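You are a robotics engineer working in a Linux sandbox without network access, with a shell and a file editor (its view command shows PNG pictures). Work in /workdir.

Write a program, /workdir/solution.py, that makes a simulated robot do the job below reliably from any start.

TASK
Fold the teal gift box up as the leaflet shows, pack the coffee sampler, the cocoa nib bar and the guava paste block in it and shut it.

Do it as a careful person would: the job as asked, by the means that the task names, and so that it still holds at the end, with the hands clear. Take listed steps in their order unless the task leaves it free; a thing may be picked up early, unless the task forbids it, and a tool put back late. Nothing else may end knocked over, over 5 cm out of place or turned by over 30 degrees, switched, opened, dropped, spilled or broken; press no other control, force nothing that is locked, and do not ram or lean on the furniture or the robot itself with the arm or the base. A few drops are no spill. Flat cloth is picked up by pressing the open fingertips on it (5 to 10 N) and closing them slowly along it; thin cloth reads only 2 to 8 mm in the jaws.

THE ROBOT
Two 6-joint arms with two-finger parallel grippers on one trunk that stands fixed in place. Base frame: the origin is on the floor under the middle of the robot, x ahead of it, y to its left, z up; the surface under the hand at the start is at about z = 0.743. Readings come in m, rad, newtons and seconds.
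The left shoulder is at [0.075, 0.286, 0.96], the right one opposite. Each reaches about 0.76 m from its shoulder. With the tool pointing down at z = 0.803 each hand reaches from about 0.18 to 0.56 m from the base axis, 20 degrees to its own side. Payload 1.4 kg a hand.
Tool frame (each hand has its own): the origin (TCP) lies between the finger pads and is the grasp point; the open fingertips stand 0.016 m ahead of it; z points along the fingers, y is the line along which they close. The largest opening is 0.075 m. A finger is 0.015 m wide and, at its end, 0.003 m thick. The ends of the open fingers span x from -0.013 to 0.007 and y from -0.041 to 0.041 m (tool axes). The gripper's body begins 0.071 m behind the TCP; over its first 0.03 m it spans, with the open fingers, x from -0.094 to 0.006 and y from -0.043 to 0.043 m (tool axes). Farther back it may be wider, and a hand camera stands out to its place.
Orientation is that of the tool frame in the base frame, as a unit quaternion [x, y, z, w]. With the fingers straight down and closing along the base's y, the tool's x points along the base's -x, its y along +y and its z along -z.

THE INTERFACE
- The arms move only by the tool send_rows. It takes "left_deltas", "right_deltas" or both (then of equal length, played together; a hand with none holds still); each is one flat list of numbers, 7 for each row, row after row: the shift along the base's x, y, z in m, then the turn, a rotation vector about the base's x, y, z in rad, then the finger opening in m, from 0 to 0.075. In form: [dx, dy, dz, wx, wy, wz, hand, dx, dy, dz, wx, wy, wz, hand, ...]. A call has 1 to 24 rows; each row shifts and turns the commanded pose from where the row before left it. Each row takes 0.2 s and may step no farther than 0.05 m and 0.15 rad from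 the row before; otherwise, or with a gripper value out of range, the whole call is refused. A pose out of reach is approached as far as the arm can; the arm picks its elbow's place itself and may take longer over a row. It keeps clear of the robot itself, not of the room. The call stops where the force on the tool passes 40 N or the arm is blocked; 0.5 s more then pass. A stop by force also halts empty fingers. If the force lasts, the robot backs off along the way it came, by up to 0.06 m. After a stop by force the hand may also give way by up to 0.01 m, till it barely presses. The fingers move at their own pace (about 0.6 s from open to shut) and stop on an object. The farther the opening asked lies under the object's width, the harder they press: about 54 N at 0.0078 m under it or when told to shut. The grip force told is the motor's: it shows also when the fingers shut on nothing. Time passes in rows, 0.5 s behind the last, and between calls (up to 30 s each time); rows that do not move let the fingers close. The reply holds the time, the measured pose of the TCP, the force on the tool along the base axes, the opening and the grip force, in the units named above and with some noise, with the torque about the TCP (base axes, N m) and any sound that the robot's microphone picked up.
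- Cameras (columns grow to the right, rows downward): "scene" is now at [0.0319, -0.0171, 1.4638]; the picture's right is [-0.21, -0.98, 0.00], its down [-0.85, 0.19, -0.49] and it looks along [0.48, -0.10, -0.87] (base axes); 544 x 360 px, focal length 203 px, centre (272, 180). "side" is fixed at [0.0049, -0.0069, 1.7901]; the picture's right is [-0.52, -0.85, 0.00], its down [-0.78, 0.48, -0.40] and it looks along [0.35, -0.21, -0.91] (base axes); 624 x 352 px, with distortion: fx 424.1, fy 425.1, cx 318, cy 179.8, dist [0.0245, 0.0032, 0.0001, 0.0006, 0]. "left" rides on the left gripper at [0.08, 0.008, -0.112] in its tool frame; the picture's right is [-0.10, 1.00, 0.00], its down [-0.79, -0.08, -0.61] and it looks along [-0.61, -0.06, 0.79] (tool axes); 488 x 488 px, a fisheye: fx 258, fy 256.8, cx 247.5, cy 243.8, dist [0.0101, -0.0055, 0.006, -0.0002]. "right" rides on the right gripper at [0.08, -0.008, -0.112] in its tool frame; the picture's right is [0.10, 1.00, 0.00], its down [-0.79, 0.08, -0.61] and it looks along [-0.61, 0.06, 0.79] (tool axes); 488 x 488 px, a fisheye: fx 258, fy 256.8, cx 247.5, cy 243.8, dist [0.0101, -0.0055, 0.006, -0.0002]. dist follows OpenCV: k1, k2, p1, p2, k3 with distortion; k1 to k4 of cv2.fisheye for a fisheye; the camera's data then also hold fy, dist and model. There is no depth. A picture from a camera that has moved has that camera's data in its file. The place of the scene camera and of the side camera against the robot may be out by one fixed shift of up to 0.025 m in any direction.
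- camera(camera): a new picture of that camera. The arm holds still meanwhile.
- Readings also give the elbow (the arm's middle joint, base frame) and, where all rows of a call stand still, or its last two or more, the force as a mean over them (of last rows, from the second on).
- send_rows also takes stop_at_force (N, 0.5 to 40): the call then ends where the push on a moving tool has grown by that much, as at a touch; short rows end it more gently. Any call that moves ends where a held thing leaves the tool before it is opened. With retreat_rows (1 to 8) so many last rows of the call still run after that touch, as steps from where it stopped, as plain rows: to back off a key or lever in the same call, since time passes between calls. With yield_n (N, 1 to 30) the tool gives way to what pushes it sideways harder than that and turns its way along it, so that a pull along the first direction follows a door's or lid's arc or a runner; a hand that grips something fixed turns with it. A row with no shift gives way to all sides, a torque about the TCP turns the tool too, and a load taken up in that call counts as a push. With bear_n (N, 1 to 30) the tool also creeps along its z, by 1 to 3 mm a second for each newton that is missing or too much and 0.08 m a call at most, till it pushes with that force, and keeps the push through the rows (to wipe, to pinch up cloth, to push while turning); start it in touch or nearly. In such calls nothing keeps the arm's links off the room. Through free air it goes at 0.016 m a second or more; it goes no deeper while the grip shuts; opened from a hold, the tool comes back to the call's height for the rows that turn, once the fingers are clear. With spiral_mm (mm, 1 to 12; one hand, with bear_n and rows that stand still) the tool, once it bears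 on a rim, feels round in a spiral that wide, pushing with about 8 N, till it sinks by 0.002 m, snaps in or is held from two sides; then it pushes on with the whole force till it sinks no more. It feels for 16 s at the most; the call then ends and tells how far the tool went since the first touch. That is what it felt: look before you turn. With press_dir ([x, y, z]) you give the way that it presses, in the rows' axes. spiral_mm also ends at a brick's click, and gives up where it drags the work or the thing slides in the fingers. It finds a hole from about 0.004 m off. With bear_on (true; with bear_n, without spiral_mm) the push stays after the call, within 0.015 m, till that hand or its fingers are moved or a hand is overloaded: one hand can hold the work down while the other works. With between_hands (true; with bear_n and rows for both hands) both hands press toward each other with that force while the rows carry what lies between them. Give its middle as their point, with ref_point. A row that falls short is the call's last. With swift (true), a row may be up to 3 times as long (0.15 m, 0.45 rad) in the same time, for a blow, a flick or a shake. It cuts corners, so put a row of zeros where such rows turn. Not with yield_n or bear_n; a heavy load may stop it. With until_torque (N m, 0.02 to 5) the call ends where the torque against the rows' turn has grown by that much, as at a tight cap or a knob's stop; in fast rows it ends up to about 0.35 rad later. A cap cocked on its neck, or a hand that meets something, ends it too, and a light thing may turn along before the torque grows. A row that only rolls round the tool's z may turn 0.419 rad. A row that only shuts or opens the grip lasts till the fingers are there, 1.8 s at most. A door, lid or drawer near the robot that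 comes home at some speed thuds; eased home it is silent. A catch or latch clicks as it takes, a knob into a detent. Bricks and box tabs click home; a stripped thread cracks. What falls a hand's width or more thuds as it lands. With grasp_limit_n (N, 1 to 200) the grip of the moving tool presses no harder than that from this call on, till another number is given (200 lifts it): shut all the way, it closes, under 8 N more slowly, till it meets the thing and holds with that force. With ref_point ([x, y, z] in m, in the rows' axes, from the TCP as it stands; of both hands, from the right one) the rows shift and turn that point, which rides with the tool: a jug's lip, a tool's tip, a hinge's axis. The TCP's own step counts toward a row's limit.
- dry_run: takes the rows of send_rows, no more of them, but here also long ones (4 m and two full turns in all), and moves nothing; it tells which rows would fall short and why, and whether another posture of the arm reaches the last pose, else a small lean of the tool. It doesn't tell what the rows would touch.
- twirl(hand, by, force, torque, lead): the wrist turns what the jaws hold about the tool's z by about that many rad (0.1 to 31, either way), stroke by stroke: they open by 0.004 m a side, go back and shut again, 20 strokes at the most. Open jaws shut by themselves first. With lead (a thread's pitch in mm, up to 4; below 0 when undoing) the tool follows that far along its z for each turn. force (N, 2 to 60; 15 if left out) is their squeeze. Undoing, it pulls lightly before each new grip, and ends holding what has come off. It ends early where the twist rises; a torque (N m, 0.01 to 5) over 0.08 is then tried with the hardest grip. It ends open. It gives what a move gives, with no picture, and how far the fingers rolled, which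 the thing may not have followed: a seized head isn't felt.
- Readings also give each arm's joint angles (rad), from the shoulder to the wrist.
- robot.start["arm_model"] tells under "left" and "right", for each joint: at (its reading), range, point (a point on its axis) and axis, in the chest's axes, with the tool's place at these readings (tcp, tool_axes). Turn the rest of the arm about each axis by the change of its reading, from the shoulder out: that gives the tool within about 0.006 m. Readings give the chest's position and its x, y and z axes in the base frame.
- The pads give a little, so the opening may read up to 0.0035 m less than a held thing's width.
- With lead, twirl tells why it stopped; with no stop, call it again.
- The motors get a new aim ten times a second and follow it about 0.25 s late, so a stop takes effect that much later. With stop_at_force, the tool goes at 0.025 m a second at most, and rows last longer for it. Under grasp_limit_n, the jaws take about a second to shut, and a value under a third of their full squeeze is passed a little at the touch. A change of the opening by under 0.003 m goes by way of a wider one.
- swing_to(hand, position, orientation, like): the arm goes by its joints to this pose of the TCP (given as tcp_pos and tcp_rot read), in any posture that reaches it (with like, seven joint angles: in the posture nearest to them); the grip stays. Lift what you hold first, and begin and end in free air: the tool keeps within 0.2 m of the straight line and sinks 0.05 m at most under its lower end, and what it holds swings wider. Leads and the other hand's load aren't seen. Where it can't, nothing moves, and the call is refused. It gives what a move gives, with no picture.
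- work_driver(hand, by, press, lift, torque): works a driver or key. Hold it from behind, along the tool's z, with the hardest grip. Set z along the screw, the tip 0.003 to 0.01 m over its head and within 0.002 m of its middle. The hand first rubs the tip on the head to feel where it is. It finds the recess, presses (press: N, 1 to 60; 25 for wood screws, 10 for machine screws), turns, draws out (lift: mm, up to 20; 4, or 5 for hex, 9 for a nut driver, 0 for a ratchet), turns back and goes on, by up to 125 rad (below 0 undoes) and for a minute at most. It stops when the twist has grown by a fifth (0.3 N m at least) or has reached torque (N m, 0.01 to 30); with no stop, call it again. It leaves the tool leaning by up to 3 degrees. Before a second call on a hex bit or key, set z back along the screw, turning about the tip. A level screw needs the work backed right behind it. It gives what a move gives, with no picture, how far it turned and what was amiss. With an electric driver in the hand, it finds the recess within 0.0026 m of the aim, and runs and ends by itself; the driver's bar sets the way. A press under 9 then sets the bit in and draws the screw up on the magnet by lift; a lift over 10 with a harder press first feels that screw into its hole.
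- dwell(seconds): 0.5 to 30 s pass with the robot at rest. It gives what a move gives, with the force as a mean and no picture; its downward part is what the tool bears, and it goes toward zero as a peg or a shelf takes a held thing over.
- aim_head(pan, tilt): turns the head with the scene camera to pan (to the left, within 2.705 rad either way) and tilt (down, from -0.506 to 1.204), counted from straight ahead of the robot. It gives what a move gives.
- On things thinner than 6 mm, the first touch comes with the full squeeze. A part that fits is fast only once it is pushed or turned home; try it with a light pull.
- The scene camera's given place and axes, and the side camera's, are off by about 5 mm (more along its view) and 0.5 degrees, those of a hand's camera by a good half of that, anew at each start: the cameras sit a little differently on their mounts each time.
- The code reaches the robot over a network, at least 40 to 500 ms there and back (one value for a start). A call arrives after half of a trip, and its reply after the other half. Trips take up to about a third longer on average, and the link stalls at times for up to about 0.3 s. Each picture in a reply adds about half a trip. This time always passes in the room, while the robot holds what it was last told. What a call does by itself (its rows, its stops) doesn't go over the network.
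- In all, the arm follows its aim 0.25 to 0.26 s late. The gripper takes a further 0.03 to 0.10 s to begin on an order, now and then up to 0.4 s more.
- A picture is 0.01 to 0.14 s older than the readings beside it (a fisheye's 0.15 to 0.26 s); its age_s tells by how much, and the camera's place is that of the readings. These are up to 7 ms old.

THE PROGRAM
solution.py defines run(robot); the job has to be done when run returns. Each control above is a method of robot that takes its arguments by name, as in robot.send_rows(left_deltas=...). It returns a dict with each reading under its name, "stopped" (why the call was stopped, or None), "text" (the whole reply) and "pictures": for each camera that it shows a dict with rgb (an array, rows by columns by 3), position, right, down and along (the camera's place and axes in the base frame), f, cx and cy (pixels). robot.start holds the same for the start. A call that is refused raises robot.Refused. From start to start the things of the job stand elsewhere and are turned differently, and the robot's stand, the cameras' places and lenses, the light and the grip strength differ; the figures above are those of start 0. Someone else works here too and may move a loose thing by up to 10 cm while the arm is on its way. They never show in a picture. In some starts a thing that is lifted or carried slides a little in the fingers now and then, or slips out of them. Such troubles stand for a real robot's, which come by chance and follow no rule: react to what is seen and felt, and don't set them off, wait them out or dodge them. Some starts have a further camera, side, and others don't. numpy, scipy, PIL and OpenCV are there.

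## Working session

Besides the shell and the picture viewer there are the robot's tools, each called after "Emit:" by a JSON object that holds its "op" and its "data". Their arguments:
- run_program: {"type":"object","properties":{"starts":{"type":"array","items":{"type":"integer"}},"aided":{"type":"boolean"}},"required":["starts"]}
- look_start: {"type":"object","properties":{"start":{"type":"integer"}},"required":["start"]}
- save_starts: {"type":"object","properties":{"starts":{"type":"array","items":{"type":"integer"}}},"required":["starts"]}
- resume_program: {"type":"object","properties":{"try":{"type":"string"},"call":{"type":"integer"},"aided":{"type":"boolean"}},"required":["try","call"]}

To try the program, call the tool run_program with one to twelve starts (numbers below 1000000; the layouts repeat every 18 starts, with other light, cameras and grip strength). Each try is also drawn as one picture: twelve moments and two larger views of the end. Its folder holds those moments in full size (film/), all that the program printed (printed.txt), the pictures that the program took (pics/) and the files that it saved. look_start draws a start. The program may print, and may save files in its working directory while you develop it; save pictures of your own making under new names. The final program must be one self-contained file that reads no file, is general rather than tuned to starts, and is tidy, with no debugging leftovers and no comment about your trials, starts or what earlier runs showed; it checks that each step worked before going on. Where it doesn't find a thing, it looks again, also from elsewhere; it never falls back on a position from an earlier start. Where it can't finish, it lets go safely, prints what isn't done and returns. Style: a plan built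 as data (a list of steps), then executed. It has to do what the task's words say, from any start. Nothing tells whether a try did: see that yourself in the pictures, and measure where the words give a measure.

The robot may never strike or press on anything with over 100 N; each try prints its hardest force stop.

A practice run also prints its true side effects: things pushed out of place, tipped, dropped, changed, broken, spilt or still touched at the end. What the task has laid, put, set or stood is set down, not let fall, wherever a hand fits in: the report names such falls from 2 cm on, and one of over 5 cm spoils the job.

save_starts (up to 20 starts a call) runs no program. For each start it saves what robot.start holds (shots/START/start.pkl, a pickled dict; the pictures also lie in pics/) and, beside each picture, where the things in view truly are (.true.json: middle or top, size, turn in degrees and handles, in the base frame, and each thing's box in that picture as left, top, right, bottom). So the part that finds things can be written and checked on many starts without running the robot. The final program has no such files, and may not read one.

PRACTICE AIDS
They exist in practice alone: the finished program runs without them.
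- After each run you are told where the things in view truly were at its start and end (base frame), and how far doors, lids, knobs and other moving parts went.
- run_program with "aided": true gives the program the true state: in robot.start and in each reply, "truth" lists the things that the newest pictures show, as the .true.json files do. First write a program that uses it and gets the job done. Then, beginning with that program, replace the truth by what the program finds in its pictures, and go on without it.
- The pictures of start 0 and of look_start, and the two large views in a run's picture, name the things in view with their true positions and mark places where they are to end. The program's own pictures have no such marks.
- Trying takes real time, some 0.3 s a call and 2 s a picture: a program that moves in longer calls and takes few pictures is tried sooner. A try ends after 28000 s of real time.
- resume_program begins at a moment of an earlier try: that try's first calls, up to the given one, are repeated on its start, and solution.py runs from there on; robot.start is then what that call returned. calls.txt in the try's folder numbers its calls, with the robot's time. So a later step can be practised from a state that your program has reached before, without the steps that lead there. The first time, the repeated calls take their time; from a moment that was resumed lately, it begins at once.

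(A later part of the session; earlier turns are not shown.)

```bash
cd /workdir/runs; for s in 41 46 47 48 51; do echo "### $s"; grep -v "cal " 071_start$s/log.txt | sed -n '/leaflet/,$p' | cut -c1-170; done
```

```text
### 41
leaflet 676.0 [800.0, 796.0, 676.0, 688.0, 680.0, 676.0]
== 1a lay the coffee sampler ready call 29 t=46
  spot coffe 0.93 [304. 298.  82.] true[297 297  10  82]
  37 grip l[333  39   7] g45 F[-1 -2  0] box[333 -39 -77] 
aside Hold(hand='left', twist=180, nod=0, lean=0) {'spot': (350, 375.0)}
  spot coffe 0.93 [348. 377.  90.] true[342 376  10  90]
== 2a lay the cocoa nib bar ready call 42 t=68
  spot cocoa 0.94 [564. 209. 138.] true[559 209   8 137]
  49 grip l[182 271   3] g39 F[-1 -2  2] box[333 -39 -77] 
aside Hold(hand='left', twist=180, nod=30, lean=0) {'spot': (470, 375.0)}
  spot cocoa 0.95 [474. 375.  90.] true[467 375   8  90]
== 3a lay the guava paste block ready call 55 t=89
  spot guava 0.92 [ 304. -332.  176.] true[ 296 -336    8  175]
  64 grip r[ 286 -104    5] g41 F[-1  0  1] box[333 -39 -77] 
aside Hold(hand='right', twist=180, nod=0, lean=0) {'spot': (320, -375.0)}
  spot guava 0.95 [ 312. -374.   88.] true[ 307 -378    8   90]
== 3b lay the guava paste block ready call 71 t=115
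  spot guava 0.95 [ 314. -375.   88.] true[ 307 -378    8   90]
  79 grip r[ 324 -104    7] g41 F[-1 -3  0] box[333 -39 -77] 
aside Hold(hand='right', twist=180, nod=0, lean=0) {'spot': (320, -375.0)}
  spot guava 0.95 [ 314. -376.   92.] true[ 307 -378    8   91]
== 3c lay the guava paste block ready call 87 t=136
  spot guava 0.96 [ 314. -376.   90.] true[ 307 -378    8   91]
  96 grip r[ 325 -109    5] g42 F[1 2 1] box[333 -39 -77] 
aside Hold(hand='right', twist=180, nod=0, lean=0) {'spot': (320, -375.0)}
  spot guava 0.95 [ 320. -375.   90.] true[ 314 -378    8   90]
== 3d lay the guava paste block ready call 104 t=158
  spot guava 0.95 [ 320. -375.   90.] true[ 314 -378    8   90]
  112 grip r[325 -99   6] g41 F[ 0 -2  0] box[333 -39 -77] 
aside Hold(hand='right', twist=180, nod=0, lean=0) {'spot': (320, -375.0)}
  spot guava 0.95 [ 314. -375.   90.] true[ 309 -378    8   90]
EXC Trouble('it did not work in 4 tries') ['perform:1687']
end t= 179.3
### 46
leaflet 644.0 [760.0, 792.0, 644.0, 648.0, 664.0, 644.0]
== 1a lay the coffee sampler ready call 29 t=49
  spot coffe 0.9 [527. 191. 274.] true[523 189  10 -86]
  37 grip l[245 163   7] g46 F[ 2 -4  0] box[ 294   -3 -106] 
aside Hold(hand='left', twist=0, nod=30, lean=0) {'spot': (530, 375.0)}
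  spot coffe 0.92 [528. 375. 270.] true[523 373  10 -91]
== 3a lay the guava paste block ready call 42 t=74
  spot guava 0.88 [ 225. -299.  309.] true[ 217 -305    8  -53]
  50 grip r[314   7   8] g43 F[0 0 2] box[ 294   -3 -106] 
aside Hold(hand='right', twist=0, nod=-20, lean=8) {'spot': (320, -375.0)}
  spot guava 0.95 [ 320. -373.  267.] true[ 313 -382    8  -93]
== 3b lay the guava paste block ready call 58 t=99
  spot guava 0.94 [ 322. -375.  267.] true[ 313 -382    8  -93]
  68 grip r[356 119   2] g42 F[0 3 0] box[ 294   -3 -106] 
aside Hold(hand='right', twist=0, nod=0, lean=0) {'spot': (320, -375.0)}
  spot guava 0.93 [ 322. -375.  268.] true[ 313 -381    8  -91]
== 3c lay the guava paste block ready call 74 t=122
  spot guava 0.94 [ 322. -375.  268.] true[ 313 -381    8  -91]
  82 grip r[355 120   4] g42 F[ 2 -2  1] box[ 294   -3 -106] 
aside Hold(hand='right', twist=0, nod=0, lean=0) {'spot': (320, -375.0)}
  spot guava 0.94 [ 318. -373.  270.] true[ 310 -381    8  -90]
== 3d lay the guava paste block ready call 87 t=142
  spot guava 0.94 [ 320. -373.  270.] true[ 310 -381    8  -90]
  97 grip r[354 117   5] g41 F[1 2 1] box[ 294   -3 -106] 
aside Hold(hand='right', twist=0, nod=0, lean=0) {'spot': (320, -375.0)}
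  spot guava 0.94 [ 318. -373.  272.] true[ 309 -382    8  -91]
EXC Trouble('it did not work in 4 tries') ['perform:1687']
end t= 164.2
### 47
leaflet 592.0 [592.0, 700.0, 588.0, 996.0, 592.0, 592.0]
== 1a lay the coffee sampler ready call 29 t=49
  spot coffe 0.85 [204. 162. 272.] true[220 160  10 -90]
  36 grip l[ 222 -199    7] g45 F[ 0 -2  2] box[ 263 -136 -122] 
aside Hold(hand='left', twist=0, nod=-30, lean=0) {'spot': (320, 375.0)}
  spot coffe 0.95 [322. 373. 270.] true[336 373  10 -90]
== 1b lay the coffee sampler ready call 41 t=74
  spot coffe 0.94 [322. 375. 270.] true[336 373  10 -90]
  49 grip l[ 466 -210    7] g45 F[ 2 -2  0] box[ 263 -136 -122] 
aside Hold(hand='left', twist=0, nod=0, lean=0) {'spot': (320, 375.0)}
  spot coffe 0.95 [316. 373. 270.] true[332 372  10 -90]
== 1c lay the coffee sampler ready call 54 t=94
  spot coffe 0.94 [316. 373. 270.] true[332 372  10 -90]
  62 grip l[ 461 -214    7] g45 F[ 1 -2  0] box[ 263 -136 -122] 
aside Hold(hand='left', twist=0, nod=0, lean=0) {'spot': (320, 375.0)}
  spot coffe 0.94 [320. 373. 272.] true[334 371  10 -90]
== 1d lay the coffee sampler ready call 67 t=114
  spot coffe 0.95 [320. 373. 270.] true[334 371  10 -90]
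  75 grip l[ 461 -212    5] g45 F[1 1 3] box[ 263 -136 -122] 
aside Hold(hand='left', twist=0, nod=0, lean=0) {'spot': (320, 375.0)}
  spot coffe 0.94 [322. 373. 270.] true[339 372  10 -90]
EXC Trouble('it did not work in 4 tries') ['perform:1687']
end t= 133.8
### 48
leaflet 664.0 [792.0, 776.0, 660.0, 684.0, 668.0, 664.0]
== 1a lay the coffee sampler ready call 29 t=49
  spot coffe 0.93 [231. 321.  30.] true[235 320  10  31]
  38 grip l[ 104 -213    8] g46 F[-1  1  0] box[ 356  123 -124] 
aside Hold(hand='left', twist=180, nod=-20, lean=0) {'spot': (320, 445.0)}
  spot coffe 0.95 [322. 445.  90.] true[327 447  10  90]
== 1b lay the coffee sampler ready call 43 t=73
  spot coffe 0.92 [322. 447.  90.] true[327 447  10  90]
  51 grip l[ 255 -203    7] g45 F[ 1 -1  1] box[ 356  123 -124] 
aside Hold(hand='left', twist=180, nod=0, lean=0) {'spot': (320, 445.0)}
  spot coffe 0.92 [316. 445.  90.] true[322 445  10  90]
== 1c lay the coffee sampler ready call 56 t=92
  spot coffe 0.91 [316. 447.  90.] true[322 445  10  90]
  64 grip l[ 251 -209    7] g45 F[ 1 -1  1] box[ 356  123 -124] 
aside Hold(hand='left', twist=180, nod=0, lean=0) {'spot': (320, 445.0)}
  spot coffe 0.91 [318. 443.  90.] true[323 445  10  89]
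== 1d lay the coffee sampler ready call 69 t=111
  spot coffe 0.92 [318. 443.  90.] true[323 445  10  89]
  77 grip l[ 249 -204    7] g45 F[ 1 -2  1] box[ 356  123 -124] 
aside Hold(hand='left', twist=180, nod=0, lean=0) {'spot': (320, 445.0)}
  spot coffe 0.92 [318. 443.  90.] true[323 444  10  89]
EXC Trouble('it did not work in 4 tries') ['perform:1687']
end t= 130.4
### 51
leaflet 688.0 [996.0, 840.0, 688.0, 800.0, 696.0, 688.0]
== 1a lay the coffee sampler ready call 29 t=48
  spot coffe 0.92 [534. 134.  22.] true[540 139  10  22]
  36 grip l[294 209   5] g46 F[0 2 2] box[ 304 -134  -95] 
aside Hold(hand='left', twist=180, nod=30, lean=0) {'spot': (410, 375.0)}
  spot coffe 0.91 [412. 377.  88.] true[417 380  10  90]
== 2a lay the cocoa nib bar ready call 42 t=71
  spot cocoa 0.94 [478. 281. 159.] true[482 284   8 160]
  50 grip l[426 142   5] g40 F[1 0 5] box[ 304 -134  -95] 
aside Hold(hand='left', twist=180, nod=30, lean=0) {'spot': (530, 375.0)}
  spot cocoa 0.94 [528. 377.  92.] true[533 382   8  91]
== 3a lay the guava paste block ready call 56 t=95
  spot guava 0.93 [ 280. -431.  190.] true[ 285 -430    8 -169]
  64 grip r[292  12   5] g41 F[ 0 -2  1] box[ 304 -134  -95] 
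aside Hold(hand='right', twist=0, nod=0, lean=0) {'spot': (320, -445.0)}
  spot guava 0.94 [ 320. -443.  270.] true[ 326 -441    8  -90]
== 3b lay the guava paste block ready call 69 t=120
  spot guava 0.93 [ 320. -441.  272.] true[ 326 -441    8  -90]
  77 grip r[304  47   4] g42 F[ 0 -1  0] box[ 304 -134  -95] 
aside Hold(hand='right', twist=0, nod=0, lean=0) {'spot': (320, -445.0)}
  spot guava 0.94 [ 318. -443.  270.] true[ 325 -441    8  -91]
== 3c lay the guava paste block ready call 82 t=139
  spot guava 0.94 [ 318. -441.  270.] true[ 325 -441    8  -91]
  90 grip r[303  45   4] g42 F[-1 -2  1] box[ 304 -134  -95] 
aside Hold(hand='right', twist=0, nod=0, lean=0) {'spot': (320, -445.0)}
  !92 t=153 stopped in row 2 (right hand): the held thing left the tool; the commanded pose is now the measured one
PRINT   trouble: stopped in row 2 (right hand): the held thing left the tool; the commanded pose is now the measured one
TROUBLE Trouble('stopped in row 2 (right hand): the held thing left the tool; the commanded pose is now the  ['set_aside:987', 'put_down:967', 'swing:276']
  92 exc l[384 -24 170] g75 F[-1 -1 -1] box[ 304 -134  -95] 
  93 exc r[303  48  41] g11 F[ 1  5 -1] box[ 304 -134  -95] 
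== 3d lay the guava paste block ready call 105 t=166
  spot guava 0.92 [ 314. -441.  270.] true[ 323 -439    8  -91]
  114 grip r[305  43   4] g41 F[-1 -3  1] box[ 304 -134  -95] 
aside Hold(hand='right', twist=0, nod=0, lean=0) {'spot': (320, -445.0)}
  spot guava 0.93 [ 318. -445.  268.] true[ 325 -442    8  -90]
EXC Trouble('it did not work in 4 tries') ['perform:1687']
end t= 187.7
```

```bash
cd /workdir/dev; python3 dry.py ../runs/071_start41/state_3b.pkl "
n='guava paste block'
for y in (-350,-375,-410,-445,-480,-520):
    row=[]
    for x in range(290,640,30):
        j.goods[n]=np.array([x,y,90.]); h=best_hold(j,n,PACKING_NODS)
        row.append('   ---    ' if not h else f'{h.nod:3d}/{(h.twist+90)%180-90:3d}/{min(j.arms.margin(h.hand,at_good(j,n,h,j.goods[n],u)) for u in (0,55,100)):.2f}'[:11])
    log(y,*row)
log(list(range(290,640,30)))
"; cd ../runs; for s in 37 38 39; do echo "### $s"; sed -n '/== 15a/,$p' 071_start$s/log.txt | cut -c1-175; done
```

```text
-350    ---        ---      24/  0/0.1  24/  0/0.4  24/  0/0.7  24/  0/0.9  24/  0/1.0  24/  0/0.9  24/  0/0.9  24/  0/0.8  24/  0/0.7  24/  0/0.6
-375    ---        ---      24/  0/0.1  24/  0/0.4  24/  0/0.7  24/  0/0.9  24/  0/1.0  24/  0/0.9  24/  0/0.9  24/  0/0.8  24/  0/0.7  24/  0/0.6
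-410    ---        ---      24/  0/0.1  24/  0/0.4  24/  0/0.7  24/  0/0.9  24/  0/0.9  24/  0/0.9  24/  0/0.8  24/  0/0.8  24/  0/0.7  24/  0/0.5
-445    ---        ---      24/  0/0.1  24/  0/0.4  24/  0/0.7  24/  0/0.9  24/  0/0.9  24/  0/0.9  24/  0/0.8  24/  0/0.7  24/  0/0.6  24/  0/0.3
-480    ---        ---      24/  0/0.1  24/  0/0.4  24/  0/0.7  24/  0/0.9  24/  0/0.9  24/  0/0.8  24/  0/0.8  24/  0/0.7  24/  0/0.6  29/  0/0.5
-520    ---        ---      24/  0/0.1  24/  0/0.4  24/  0/0.7  24/  0/0.8  24/  0/0.8  24/  0/0.8  24/  0/0.7  24/  0/0.6  24/  0/0.3  34/  0/0.6
[290, 320, 350, 380, 410, 440, 470, 500, 530, 560, 590, 620]
took 0.0 s 0 calls
### 37
== 15a fold the right front ear in call 386 t=808
  394 front wall l[ 42 -62  39] g3 F[1 2 2] box[421  -3 -91] front=87 LFE=93
  401 front top r[ 60 -46  21] g0 F[-2  3  0] box[423  -1 -91] front=83 RFE=167
 look (555, 0.91, 2512) [413.   1. -91.] err[-0.5  2.3  0.4] RFE=93(98)
== 16a crease the left side flap call 410 t=860
  417 front wall r[ 40 -62  41] g3 F[ 2 -1  2] box[424  -2 -91] RFE=98
  426 raised l[ 94 -10  87] g0 F[-1 -1 -3] box[423  -3 -91] LI=35 LO=83 LT=6
 look (511, 0.9, 2324) [413.  -2. -91.] err[0.  0.1 0.3] LFE=87(93) LO=46(46) LI=28(27)
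== 17a crease the right side flap call 434 t=908
  442 front wall l[ 41 -62  39] g2 F[-3 -3  0] box[426  -4 -91] tilt1 z0.745 LI=27 LO=46 LT=1
  449 raised r[ 96 -12  87] g0 F[ 2  0 -2] box[423  -2 -91] RI=29 RO=84 RT=7
 look (472, 0.88, 2031) [414.   1. -91.] err[-0.2  0.7  0.3] LFE=88(93) RO=47(46) RI=24(22)
== 18a roll the right side wall over the ears call 457 t=958
  463 front wall r[ 41 -66  39] g2 F[ 3 -3  0] box[424  -1 -91] RI=22 RO=46 RT=3
  471 ear l[92 33 37] g2 F[-5 -7  3] box[424   0 -91] LBE=90
  474 square l[92 23 26] g2 F[ 2 -2 12] box[424   0 -91] front=92
  475 square r[ 43 -58  38] g2 F[ 2 -7  6] box[424   0 -91] 
  481 raised r[ 97 -12  85] g0 F[ 1  1 -2] box[424   1 -92] RO=86
  482 spread r[122  -3  59] g53 F[2 1 4] box[421   3 -94] LBE=93 RBE=96 RI=36 RO=91 RT=12
  483 half r[101  -8  50] g49 F[1 0 3] box[421   3 -94] front=85 RI=42 RT=69
  485 rolled r[ 99 -11  28] g35 F[-1  0  4] box[421   3 -94] RBE=89 RFE=89 RI=58 RT=92
  488 squeezed [93. 28. 26.] g8.9 gf59.4 F[ 1.  2. -0.] t=70.6 i=109.5 heard=0
  489 palm10 [94. 26. 22.] g9.1 gf20.0 F[-6. -3. 20.] t=71.4 i=108.7 heard=0
  !490 t=1022 heard: click, click
  490 palm18 [94. 24. 18.] g9.4 gf20.9 F[-9. -2. 25.] t=80.2 i=100.2 heard=2
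  !491 t=1024 stopped in row 3 (right hand): the force on the tool passed its limit at 40 N (the readings are from after the
PRINT   trouble: stopped in row 3 (right hand): the force on the tool passed its limit at 40 N (the readings are from after the stop); the commanded pose is now the measured o
TROUBLE Trouble('stopped in row 3 (right hand): the force on the tool passed its limit at 40 N (the readings ['side_wall:1405', 'press_home:1386', 'go:746']
  491 exc l[97 33 31] g2 F[0 0 0] box[441   2 -87] tilt1 z0.746 LBE=88 LFE=87 RI=99 RT=81
  492 exc r[92 31 20] g9 F[ 1 -1  2] box[440   2 -87] tilt1 z0.746 
 look (405, 0.85, 1736) [424.  -2. -85.] err[-1.9 -0.  -0. ] front=86 back=85 LBE=93(87) RBE=83 RO=94(90) RT=96(81) RI=94(98)
== 18b roll the right side wall over the ears call 509 t=1049
  520 front wall r[ 42 -64  39] g3 F[-1  3  0] box[434  -3 -85] back=85
  527 ear l[93 24 29] g2 F[-2 -2  3] box[434  -3 -85] LO=39
  529 square l[95 21 25] g2 F[0 3 8] box[436  -1 -83] front=91
  530 square r[ 44 -55  38] g3 F[ 3 -8  7] box[436  -1 -83] 
  536 raised r[ 93 -19  78] g0 F[-1  6 -1] box[436  -1 -83] 
  537 spread r[115  -9  49] g54 F[-1 -5  3] box[436  -1 -83] 
  538 half r[106 -22  32] g49 F[1 0 0] box[436  -1 -83] 
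  540 rolled r[108 -24  13] g35 F[-1 -1  2] box[436  -1 -83] front=87
  543 squeezed [93. 23. 18.] g8.5 gf59.2 F[ 3.  4. -0.] t=81.1 i=99.3 heard=2
  544 palm10 [93. 22. 13.] g9.1 gf20.0 F[-8. -3. 24.] t=81.2 i=99.2 heard=2
  545 palm18 [94. 19.  8.] g9.1 gf20.6 F[-6. -2. 29.] t=81.7 i=98.6 heard=2
  546 palm21 [95. 17.  6.] g9.1 gf12.8 F[-6. -2. 32.] t=87.6 i=92.9 heard=2
  547 palm21 [95. 17.  5.] g9.4 gf7.2 F[-6. -1. 32.] t=91.1 i=89.3 heard=2
  548 palm21 [95. 17.  5.] g9.4 gf7.2 F[-6. -1. 32.] t=91.1 i=89.3 heard=2
  549 open [87. 25. 17.] g26.3 gf0.0 F[-3.  1.  5.] t=91.1 i=88.3 heard=2
  551 squeezed [94. 24. 17.] g8.7 gf58.6 F[3. 3. 0.] t=91.3 i=89.2 heard=2
  552 palm10 [93. 22. 13.] g8.9 gf20.7 F[-3. -2. 21.] t=91.3 i=89.1 heard=2
  553 palm18 [94. 19.  7.] g8.9 gf20.2 F[-6. -2. 28.] t=91.3 i=89.1 heard=2
  554 palm21 [95. 17.  5.] g9.3 gf13.0 F[-5. -2. 32.] t=91.3 i=89.1 heard=2
  555 palm21 [95. 18.  5.] g9.3 gf7.1 F[-5. -2. 31.] t=91.3 i=89.1 heard=2
  556 palm21 [95. 18.  5.] g9.3 gf6.7 F[-5. -2. 31.] t=91.3 i=89.1 heard=2
  557 open [87. 25. 17.] g26.2 gf0.1 F[-6. -0.  7.] t=91.1 i=88.2 heard=2
  559 squeezed [94. 25. 17.] g8.5 gf58.8 F[ 4.  4. -0.] t=91.3 i=89.2 heard=2
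  560 palm10 [94. 23. 13.] g9.1 gf20.0 F[-4. -1. 22.] t=91.3 i=89.2 heard=2
  561 palm18 [95. 20.  8.] g9.1 gf20.4 F[-4. -1. 28.] t=91.3 i=89.2 heard=2
  562 palm21 [96. 17.  5.] g9.2 gf12.8 F[-4. -1. 30.] t=91.3 i=89.2 heard=2
  563 palm21 [96. 18.  5.] g9.2 gf6.8 F[-4. -2. 31.] t=91.3 i=89.1 heard=2
  564 palm21 [96. 18.  5.] g9.3 gf7.0 F[-4. -2. 30.] t=91.3 i=89.1 heard=2
  565 open [86. 25. 17.] g26.4 gf0.0 F[1. 4. 2.] t=91.1 i=88.2 heard=2
 look (416, 0.88, 1732) [425.  16. -81.] err[-0.9 -0.6  0.3] back=90 LBE=93(87) LO=36(34) RBE=84(90) RO=90(90) RT=91(91) RI=102(88)
== 18c roll the right side wall over the ears call 572 t=1160
-- bring [415.   0. -90.]
  578 front wall l[ 42 -62  39] g3 F[-3 -3  1] box[436  12 -81] back=91 LO=33 RI=88
 look (447, 0.91, 1717) [417.  -1. -90.] err[-0.6  1.9  0.4] RI=101(88)
  594 front wall r[ 43 -63  41] g3 F[-1  2  1] box[425  -4 -90] RT=91
  602 ear l[91 23 27] g2 F[-3 -4  5] box[424  -3 -89] 
  604 square l[92 22 26] g2 F[1 3 9] box[426  -3 -88] front=91
  605 square r[ 45 -59  39] g3 F[ 4 -9  8] box[426  -3 -88] 
  611 raised r[ 96 -21  76] g0 F[ 0  0 -3] box[426  -3 -88] 
  612 spread r[116  -9  49] g54 F[-1 -3  3] box[426  -3 -88] 
  613 half r[106 -20  33] g48 F[ 3 -4  1] box[426  -3 -88] 
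  615 rolled r[109 -24  11] g35 F[-2  1  2] box[426  -3 -88] 
  618 squeezed [95. 24. 17.] g8.6 gf59.3 F[ 4.  3. -0.] t=89.5 i=91.0 heard=2
  619 palm10 [95. 22. 13.] g8.9 gf19.7 F[-2.  0. 24.] t=89.5 i=90.9 heard=2
  620 palm18 [95. 18.  6.] g8.9 gf20.9 F[-3. -1. 29.] t=89.7 i=90.8 heard=2
  621 palm21 [97. 17.  5.] g9.2 gf12.9 F[-4. -2. 31.] t=90.4 i=90.0 heard=2
  622 palm21 [96. 17.  5.] g9.4 gf7.0 F[-5. -2. 31.] t=90.7 i=89.7 heard=2
  623 palm21 [96. 17.  5.] g9.5 gf6.8 F[-4. -2. 31.] t=90.8 i=89.6 heard=2
  624 open [87. 25. 17.] g26.1 gf0.0 F[-3.  4.  4.] t=90.7 i=88.7 heard=2
  626 squeezed [95. 25. 17.] g8.4 gf59.3 F[ 3.  4. -1.] t=90.4 i=90.0 heard=2
  627 palm10 [94. 23. 13.] g8.8 gf19.9 F[-6. -4. 24.] t=90.5 i=90.0 heard=2
  628 palm18 [95. 20.  7.] g8.8 gf20.5 F[-4. -2. 28.] t=90.5 i=89.9 heard=2
  629 palm21 [96. 18.  5.] g9.2 gf12.8 F[-5. -3. 32.] t=90.5 i=89.9 heard=2
  630 palm21 [96. 19.  6.] g9.4 gf7.0 F[-5. -3. 32.] t=90.6 i=89.8 heard=2
  631 palm21 [96. 19.  6.] g9.5 gf7.0 F[-5. -2. 33.] t=90.6 i=89.8 heard=2
  632 open [87. 25. 17.] g26.4 gf0.1 F[-2.  4.  1.] t=90.6 i=88.8 heard=2
  634 squeezed [94. 25. 17.] g8.7 gf59.6 F[3. 4. 0.] t=90.6 i=89.9 heard=2
  635 palm10 [93. 23. 13.] g9.0 gf20.5 F[-8. -4. 24.] t=90.6 i=89.8 heard=2
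  636 palm18 [95. 21.  7.] g9.0 gf20.5 F[-6. -3. 28.] t=90.6 i=89.8 heard=2
  637 palm21 [96. 20.  6.] g9.2 gf12.6 F[-6. -3. 32.] t=90.7 i=89.7 heard=2
  638 palm21 [96. 20.  6.] g9.3 gf7.1 F[-7. -1. 32.] t=90.8 i=89.7 heard=2
  639 palm21 [96. 20.  6.] g9.4 gf6.8 F[-6. -2. 31.] t=90.8 i=89.6 heard=2
  640 open [87. 26. 17.] g26.2 gf0.1 F[-2.  4.  3.] t=90.8 i=88.5 heard=2
 look (441, 0.91, 1726) [416.   0. -88.] err[-0.2  0.3  0.5] RI=100(88)
EXC Trouble('it did not work in 3 tries') ['perform:1687']
end t= 1288.5
### 38
== 15a fold the right front ear in call 403 t=882
  411 front wall l[ 41 -62  40] g2 F[-1 -1  1] box[405  -3 -90] front=87 LFE=94
  418 front top r[ 60 -45  21] g0 F[-3  6 -3] box[405  -2 -90] front=83 RFE=167
 look (594, 0.91, 2142) [409.  -3. -90.] err[ 0.3  1.3 -0. ] RFE=94(98)
== 16a crease the left side flap call 427 t=938
  434 front wall r[ 42 -63  40] g2 F[ 2 -3  1] box[404  -3 -90] front=87 RFE=98
  441 raised l[ 97 -12  85] g0 F[-2 -1 -4] box[405  -3 -90] front=82 LBE=88 LI=21 LO=86 LT=4
 look (561, 0.9, 1869) [410.  -5. -90.] err[ 0.3 -0.5 -0.4] front=83(82) LO=48(47)
== 17a crease the right side flap call 449 t=989
  455 front wall l[ 42 -66  39] g2 F[-2 -2  0] box[405  -3 -90] LBE=85 LO=47
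  462 raised r[ 95 -11  87] g0 F[ 2  2 -2] box[404  -3 -90] RI=32 RO=85 RT=5
 look (530, 0.9, 1644) [407.  -3. -90.] err[-1.   1.2 -0.5] LBE=90(84) RO=48(47)
== 18a roll the right side wall over the ears call 470 t=1039
  476 front wall r[ 42 -66  39] g2 F[ 3 -2  2] box[403  -3 -91] RI=26 RO=47 RT=1
  485 ear l[92 36 41] g2 F[1 1 4] box[403  -2 -90] LBE=89
  490 square l[92 25 31] g2 F[ 1  3 10] box[405   0 -89] front=92
  491 square r[ 44 -54  38] g2 F[ 2 -6  6] box[405   0 -89] 
  497 raised r[ 95 -12  86] g0 F[ 1  2 -2] box[405   0 -89] tilt1 z0.746 RO=87
  498 spread r[120  -1  58] g54 F[1 2 3] box[405   0 -89] tilt1 z0.746 RBE=93 RI=47 RO=91 RT=14
  499 half r[98 -4 56] g48 F[ 5 -4  6] box[405   0 -89] RI=54 RT=46
  501 rolled r[101  -9  28] g35 F[0 1 4] box[405   0 -89] LI=19 RBE=90 RI=107
  504 squeezed [92. 25. 22.] g7.8 gf57.5 F[ 2.  3. -3.] t=56.2 i=123.2 heard=0
  505 palm10 [92. 25. 20.] g8.7 gf20.7 F[-6. -3. 22.] t=58.8 i=120.7 heard=0
  506 palm18 [95. 23. 15.] g8.7 gf20.9 F[-6. -3. 28.] t=60.0 i=119.6 heard=0
  507 palm21 [95. 23. 15.] g8.6 gf12.7 F[-5. -2. 30.] t=60.6 i=119.0 heard=0
  508 palm21 [95. 23. 15.] g8.7 gf7.4 F[-7. -2. 29.] t=61.5 i=118.2 heard=0
  509 palm21 [95. 23. 15.] g9.2 gf6.8 F[-6. -2. 30.] t=62.8 i=116.9 heard=0
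  510 open [85. 26. 20.] g26.1 gf0.0 F[-2.  2. -2.] t=64.8 i=98.8 heard=0
  512 squeezed [91. 27. 24.] g8.1 gf58.9 F[ 2.  4. -0.] t=59.2 i=120.4 heard=0
  513 palm10 [92. 27. 22.] g8.8 gf20.3 F[-10.  -3.  22.] t=60.1 i=119.5 heard=0
  514 palm18 [94. 26. 18.] g8.8 gf20.2 F[-9. -3. 28.] t=61.0 i=118.7 heard=0
  515 palm21 [95. 25. 16.] g8.9 gf12.8 F[-6. -2. 28.] t=62.2 i=117.5 heard=0
  516 palm21 [96. 25. 15.] g9.2 gf7.3 F[-6. -3. 27.] t=65.5 i=114.3 heard=0
  517 palm21 [95. 25. 15.] g9.2 gf7.6 F[-7. -3. 28.] t=67.1 i=112.8 heard=0
  518 open [85. 28. 21.] g26.3 gf0.0 F[-2.  1. -1.] t=68.7 i=94.2 heard=0
  520 squeezed [91. 28. 25.] g8.6 gf58.9 F[ 2.  3. -0.] t=62.6 i=117.2 heard=0
  521 palm10 [92. 27. 23.] g8.8 gf19.8 F[-9. -3. 22.] t=62.5 i=117.2 heard=0
  522 palm18 [94. 27. 19.] g8.9 gf20.5 F[-9. -3. 26.] t=63.4 i=116.4 heard=0
  523 palm21 [96. 26. 16.] g9.1 gf12.8 F[-8. -1. 26.] t=66.2 i=113.7 heard=0
  524 palm21 [95. 26. 16.] g9.5 gf6.9 F[-7. -2. 26.] t=67.5 i=112.4 heard=0
  525 palm21 [95. 26. 16.] g9.5 gf7.7 F[-6. -2. 26.] t=68.3 i=111.7 heard=0
  526 open [85. 30. 20.] g26.4 gf0.2 F[-4. -1.  2.] t=68.0 i=95.3 heard=0
 look (465, 0.89, 1538) [405.   4. -84.] err[-0.7  0.7 -0.2] front=86(86) back=79 LBE=90(85) LO=41(37) LI=13(18) RBE=90(85) RT=44(37) RI=63(69)
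== 18b roll the right side wall over the ears call 533 t=1156
  540 front wall r[ 41 -62  38] g3 F[ 1 -2  1] box[402   5 -84] back=79 front=86 RBE=85 RFE=90 RI=70 RO=46 RT=38
  546 ear l[91 29 34] g2 F[-6 -5  4] box[402   6 -84] LO=37 LT=1
  551 square l[94 25 31] g2 F[ 2  4 12] box[405   9 -82] front=92 LFE=92
  552 square r[ 42 -52  38] g2 F[ 2 -8  6] box[405   9 -82] 
  558 raised r[ 92 -11  84] g0 F[ 2  5 -3] box[403   8 -83] tilt1 z0.746 
  559 spread r[120   0  63] g54 F[ 2 -2  9] box[406  10 -81] RBE=97 RI=73 RO=51 RT=46
  560 half r[111   1  65] g49 F[ 6 -7 11] box[406  10 -81] RBE=105 RI=62 RO=57 RT=56
  562 rolled r[99  3 66] g36 F[ 3 -7 26] box[406  10 -81] RBE=115 RI=71 RO=64 RT=45
  565 squeezed [78. 66. 71.] g0.2 gf45.5 F[2. 2. 5.] t=45.4 i=72.0 heard=0
PRINT   trouble: the right side flap did not roll over
TROUBLE Trouble('the right side flap did not roll over') ['side_wall:1405']
  565 exc l[105  27  31] g2 F[-1  3 14] box[422  18 -73] LBE=84 LFE=88 LO=31 RBE=105 RO=58
  566 exc r[78 66 71] g0 F[-2  2  5] box[422  18 -73] 
  !571 t=1229 left hand out of reach, approached as far as the arm can: row 4 (row 4: the arm would meet the robot's body; s
PRINT   trouble while letting go: the left hand fell short
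 look (430, 0.9, 1420) [401.  19. -65.] err[-0.7  0.3  0.2] front=81 LFE=72(68) LBE=82(84) LO=14(14) LT=4(1) LI=17(18) RO=51(51) RT=52(39) RI=58(71)
== 18c roll the right side wall over the ears call 583 t=1251
-- bring [415.   0. -90.]
  593 front wall r[ 39 -88  14] g0 F[ 1 -1  1] box[403  25 -63] front=84 LFE=69 RBE=88 RO=51 RT=39
PRINT   trouble: the hand missed the front wall
TROUBLE Trouble('the hand missed the front wall') ['carry_by_front:1089']
  593 exc l[267 105 170] g75 F[-1 -2 -1] box[403  25 -63] 
  594 exc r[ 39 -88  14] g0 F[ 1 -1  1] box[403  25 -63] 
 look (428, 0.9, 1630) [408.  24. -63.] err[-0.1  0.1  0.2] tuck=5(-0) RT=54(39) RI=55(71)
-- bring [415.   0. -90.]
  617 front wall r[ 43 -63  40] g2 F[-1 -1 -1] box[404  24 -63] RO=48
 look (464, 0.89, 1627) [416.  -3. -90.] err[ 0.3 -0.5 -0.2] RO=48(48) RT=55(39) RI=55(71)
  633 front wall r[ 41 -65  39] g2 F[0 3 0] box[411  -1 -90] 
  639 ear l[91 29 35] g2 F[-1  0  4] box[411  -1 -90] LBE=90 LO=15
  642 square l[93 23 27] g2 F[ 0 -4 13] box[411  -1 -90] tilt1 z0.746 front=92 LO=0 RO=46
  643 square r[ 43 -57  40] g2 F[ 4 -8  8] box[411  -1 -90] tilt1 z0.746 
  649 raised r[ 91 -10  85] g0 F[ 1  0 -3] box[413  -1 -90] LO=11
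  650 spread r[119  -1  62] g54 F[ 3 -2  9] box[413  -1 -90] RFE=95 RI=75 RO=49 RT=45
  651 half r[113   2  62] g49 F[ 6 -5 12] box[414   0 -89] RI=60 RT=59
  653 rolled r[115   3  60] g37 F[ 2 -3 23] box[415   0 -89] RO=46
  656 squeezed [87. 42. 44.] g0.1 gf41.6 F[-1. -2.  3.] t=41.6 i=79.1 heard=0
PRINT   trouble: the right side flap did not roll over
TROUBLE Trouble('the right side flap did not roll over') ['side_wall:1405']
  656 exc l[94 26 26] g2 F[-2 -3 12] box[416   1 -89] RBE=85 RI=79 RO=26 RT=42
  657 exc r[87 42 44] g0 F[ 2 -1  3] box[416   1 -89] 
 look (492, 0.91, 1736) [390.  -3. -85.] err[1.4 1.  0.2] front=77 LFE=67(64) LBE=89(84) LT=-0(1) RBE=77(70) RO=30(28) RT=47(36) RI=56(68)
EXC Trouble('it did not work in 3 tries') ['perform:1687']
end t= 1425.5
### 39
== 15a fold the right front ear in call 351 t=848
  357 front wall l[ 41 -62  39] g2 F[-3 -3  1] box[415  -3 -91] front=89 LFE=95
  364 front top r[ 59 -51  21] g0 F[-1  0 -4] box[416  -2 -91] front=84 RFE=171
 look (576, 0.91, 2491) [413.  -2. -91.] err[-0.7  0.7 -0.5] RFE=97(101)
== 16a crease the left side flap call 373 t=908
  381 front wall r[ 42 -60  39] g2 F[ 1 -2  1] box[415  -4 -91] front=90 RFE=101
  387 raised l[ 95 -11  87] g0 F[-2 -3 -2] box[415  -4 -92] front=84 LBE=86 LI=30 LO=83 LT=5
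 look (541, 0.91, 2233) [413.  -5. -92.] err[-1.4 -1.4 -0.1] LFE=90(95) LO=47(46)
== 17a crease the right side flap call 395 t=963
  401 front wall l[ 39 -62  39] g3 F[-2 -2  2] box[416  -4 -91] front=87 LBE=84 LI=23 LO=46 LT=1
  408 raised r[ 94 -17  80] g0 F[ 2  1 -4] box[416  -4 -91] front=82 RBE=90 RI=16 RO=90 RT=4
 look (509, 0.9, 1938) [415.  -2. -91.] err[ 0.5  1.  -0.6] RO=51(50)
== 18a roll the right side wall over the ears call 416 t=1017
  426 front wall r[ 42 -66  38] g3 F[0 2 1] box[414  -4 -92] front=88 RBE=87 RO=49
  432 ear l[92 38 42] g2 F[-3 -5  3] box[415  -2 -91] LBE=89
  437 square l[95 26 30] g2 F[3 2 8] box[418  -1 -90] tilt2 z0.746 front=92
  438 square r[ 43 -57  40] g2 F[ 4 -8  8] box[418  -1 -90] tilt2 z0.746 
  444 raised r[ 93 -19  79] g0 F[ 2 -1 -4] box[412   4 -94] tilt1 z0.747 LBE=93 RO=86
  445 spread r[120 -12  50] g53 F[3 0 3] box[409  14 -97] tilt1 z0.746 LBE=97 RBE=102 RO=91 RT=7
  446 half r[115 -12  42] g49 F[ 5 -3  4] box[ 404   31 -102] LBE=103 RBE=98 RT=2 RW=-3
  448 rolled r[113 -23  19] g34 F[ 2 -1  5] box[ 404   32 -102] back=86 RBE=95 RT=5
  451 squeezed [103.  23.  16.] g0.2 gf38.1 F[ 3. -1. -2.] t=2.2 i=14.4 heard=0
PRINT   trouble: the right side flap did not roll over
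TROUBLE Trouble('the right side flap did not roll over') ['side_wall:1405']
  451 exc l[112  29  30] g2 F[-1  1 10] box[410  34 -99] RBE=89 RO=84 RT=2
  452 exc r[103  23  16] g0 F[ 1  3 -2] box[410  34 -99] 
 look (471, 0.86, 2356) [346.  80. -91.] err[ 1.3 -2.9 -1. ] back=77(77) LFE=86(86) LO=44(43)
== 18b roll the right side wall over the ears call 469 t=1126
-- bring [415.   0. -90.]
  475 front wall r[ 42 -62  39] g2 F[-1 -1  1] box[345  85 -89] back=76 LFE=86 RO=50
 look (472, 0.91, 1818) [413.   3. -89.] err[-0.5 -1.4 -0.1] RFE=95(101) RBE=92(87)
  493 front wall r[ 42 -62  42] g3 F[ 1 -2 -1] box[415   4 -88] front=88 RW=1
  504 ear l[90 -9  6] g2 F[-4 -5  4] box[414   5 -88] LBE=83 LFE=96 LO=16
  509 square l[92 -5  3] g2 F[ 5  1 14] box[418   7 -86] front=90
  510 square r[ 42 -57  40] g4 F[  3 -11   6] box[418   7 -86] 
  516 raised r[ 86 -12  91] g0 F[ 1  4 -2] box[417   8 -87] tilt1 z0.747 RO=91
  517 spread r[112  -1  62] g54 F[ 3 -2  4] box[417   8 -87] tilt1 z0.746 RBE=93 RFE=105 RI=33 RT=20
  518 half r[91 -6 56] g49 F[ 3 -4  4] box[417   8 -87] RBE=98 RI=48 RT=52
  520 rolled r[92 -4 43] g35 F[ 1 -2  9] box[417   8 -87] RBE=89 RFE=99 RI=105 RT=30
  !521 t=1239 stopped in row 4 (right hand): the held thing left the tool; the commanded pose is now the measured one
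  523 squeezed [67. 38. 50.] g18.9 gf46.1 F[-2.  1.  6.] t=37.5 i=116.4 heard=0
PRINT   trouble: the right side flap did not roll over
TROUBLE Trouble('the right side flap did not roll over') ['side_wall:1405']
  523 exc l[99  7  9] g2 F[-1  1  0] box[442  27 -79] front=87 LFE=103 RFE=92 RI=116 RT=38
  524 exc r[67 38 50] g19 F[-1 -2  6] box[442  27 -79] 
 look (462, 0.89, 1879) [426.  -1. -82.] err[-1.7  0.3 -0.8] front=81 back=79 LFE=93(95) LO=19(18) LI=27(22) RFE=90(88) RBE=88(86) RT=34(26) RI=65(70)
== 18c roll the right side wall over the ears call 541 t=1276
-- bring [415.   0. -90.]
  551 front wall r[ 54 -66  33] g2 F[-1  4  0] box[434  -6 -84] front=74 LFE=95 RBE=86 RFE=88 RI=70 RO=51 RT=26
 look (513, 0.91, 2029) [427. -12. -88.] err[-0.4 -0.1 -1. ] back=74(74) RT=33(26) RI=64(70)
  572 front wall r[ 55 -65  33] g2 F[ 1 -1  0] box[437 -17 -90] tilt1 z0.746 back=73
  580 ear l[92 30 37] g2 F[ 0 -2  4] box[437 -15 -89] LBE=87 LO=20
  585 square l[97 42 34] g2 F[-2  3 18] box[461  -9 -82] tilt2 z0.748 front=77 LFE=91
  586 square r[ 58 -32  36] g3 F[  8 -12   9] box[461  -9 -82] tilt2 z0.748 
  592 raised r[120 -22  65] g0 F[ 0  0 -2] box[461 -10 -83] back=76
  593 spread r[147 -14  37] g54 F[ 1 -4  4] box[461 -10 -83] RFE=104 RI=73
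  594 half r[127 -26  35] g48 F[ 6 -7 10] box[461 -10 -83] front=57 RFE=166 RI=81 RO=69 RT=31
  596 rolled r[120 -27  37] g37 F[ 1 -9 25] box[461 -10 -82] RFE=172 RI=96 RO=77 RT=15
  599 squeezed [124.  26.  14.] g0.2 gf42.4 F[2. 2. 1.] t=26.3 i=70.2 heard=0
PRINT   trouble: the right side flap did not roll over
TROUBLE Trouble('the right side flap did not roll over') ['side_wall:1405']
  599 exc l[100  40  26] g2 F[-2 -1 12] box[486 -12 -71] front=40 LBE=76 RFE=166 RI=70 RO=50 RT=26
  600 exc r[124  26  14] g0 F[-2  2  1] box[486 -12 -71] 
  !603 t=1401 stopped in row 1 (left hand): the force on the tool passed its limit at 40 N (the readings are from after the 
PRINT   trouble while letting go: stopped in row 1 (left hand): the force on the tool passed its limit at 40 N (the readings are from after the stop); the commanded pose is no
 look (469, 0.88, 2087) [461.  -5. -75.] err[-4.3  0.2 -1.1] front=67 tuck=-0 LBE=81(76) RFE=101(104) RO=48(48) RT=30(25)
EXC Trouble('it did not work in 3 tries') ['perform:1687']
end t= 1429.2
```

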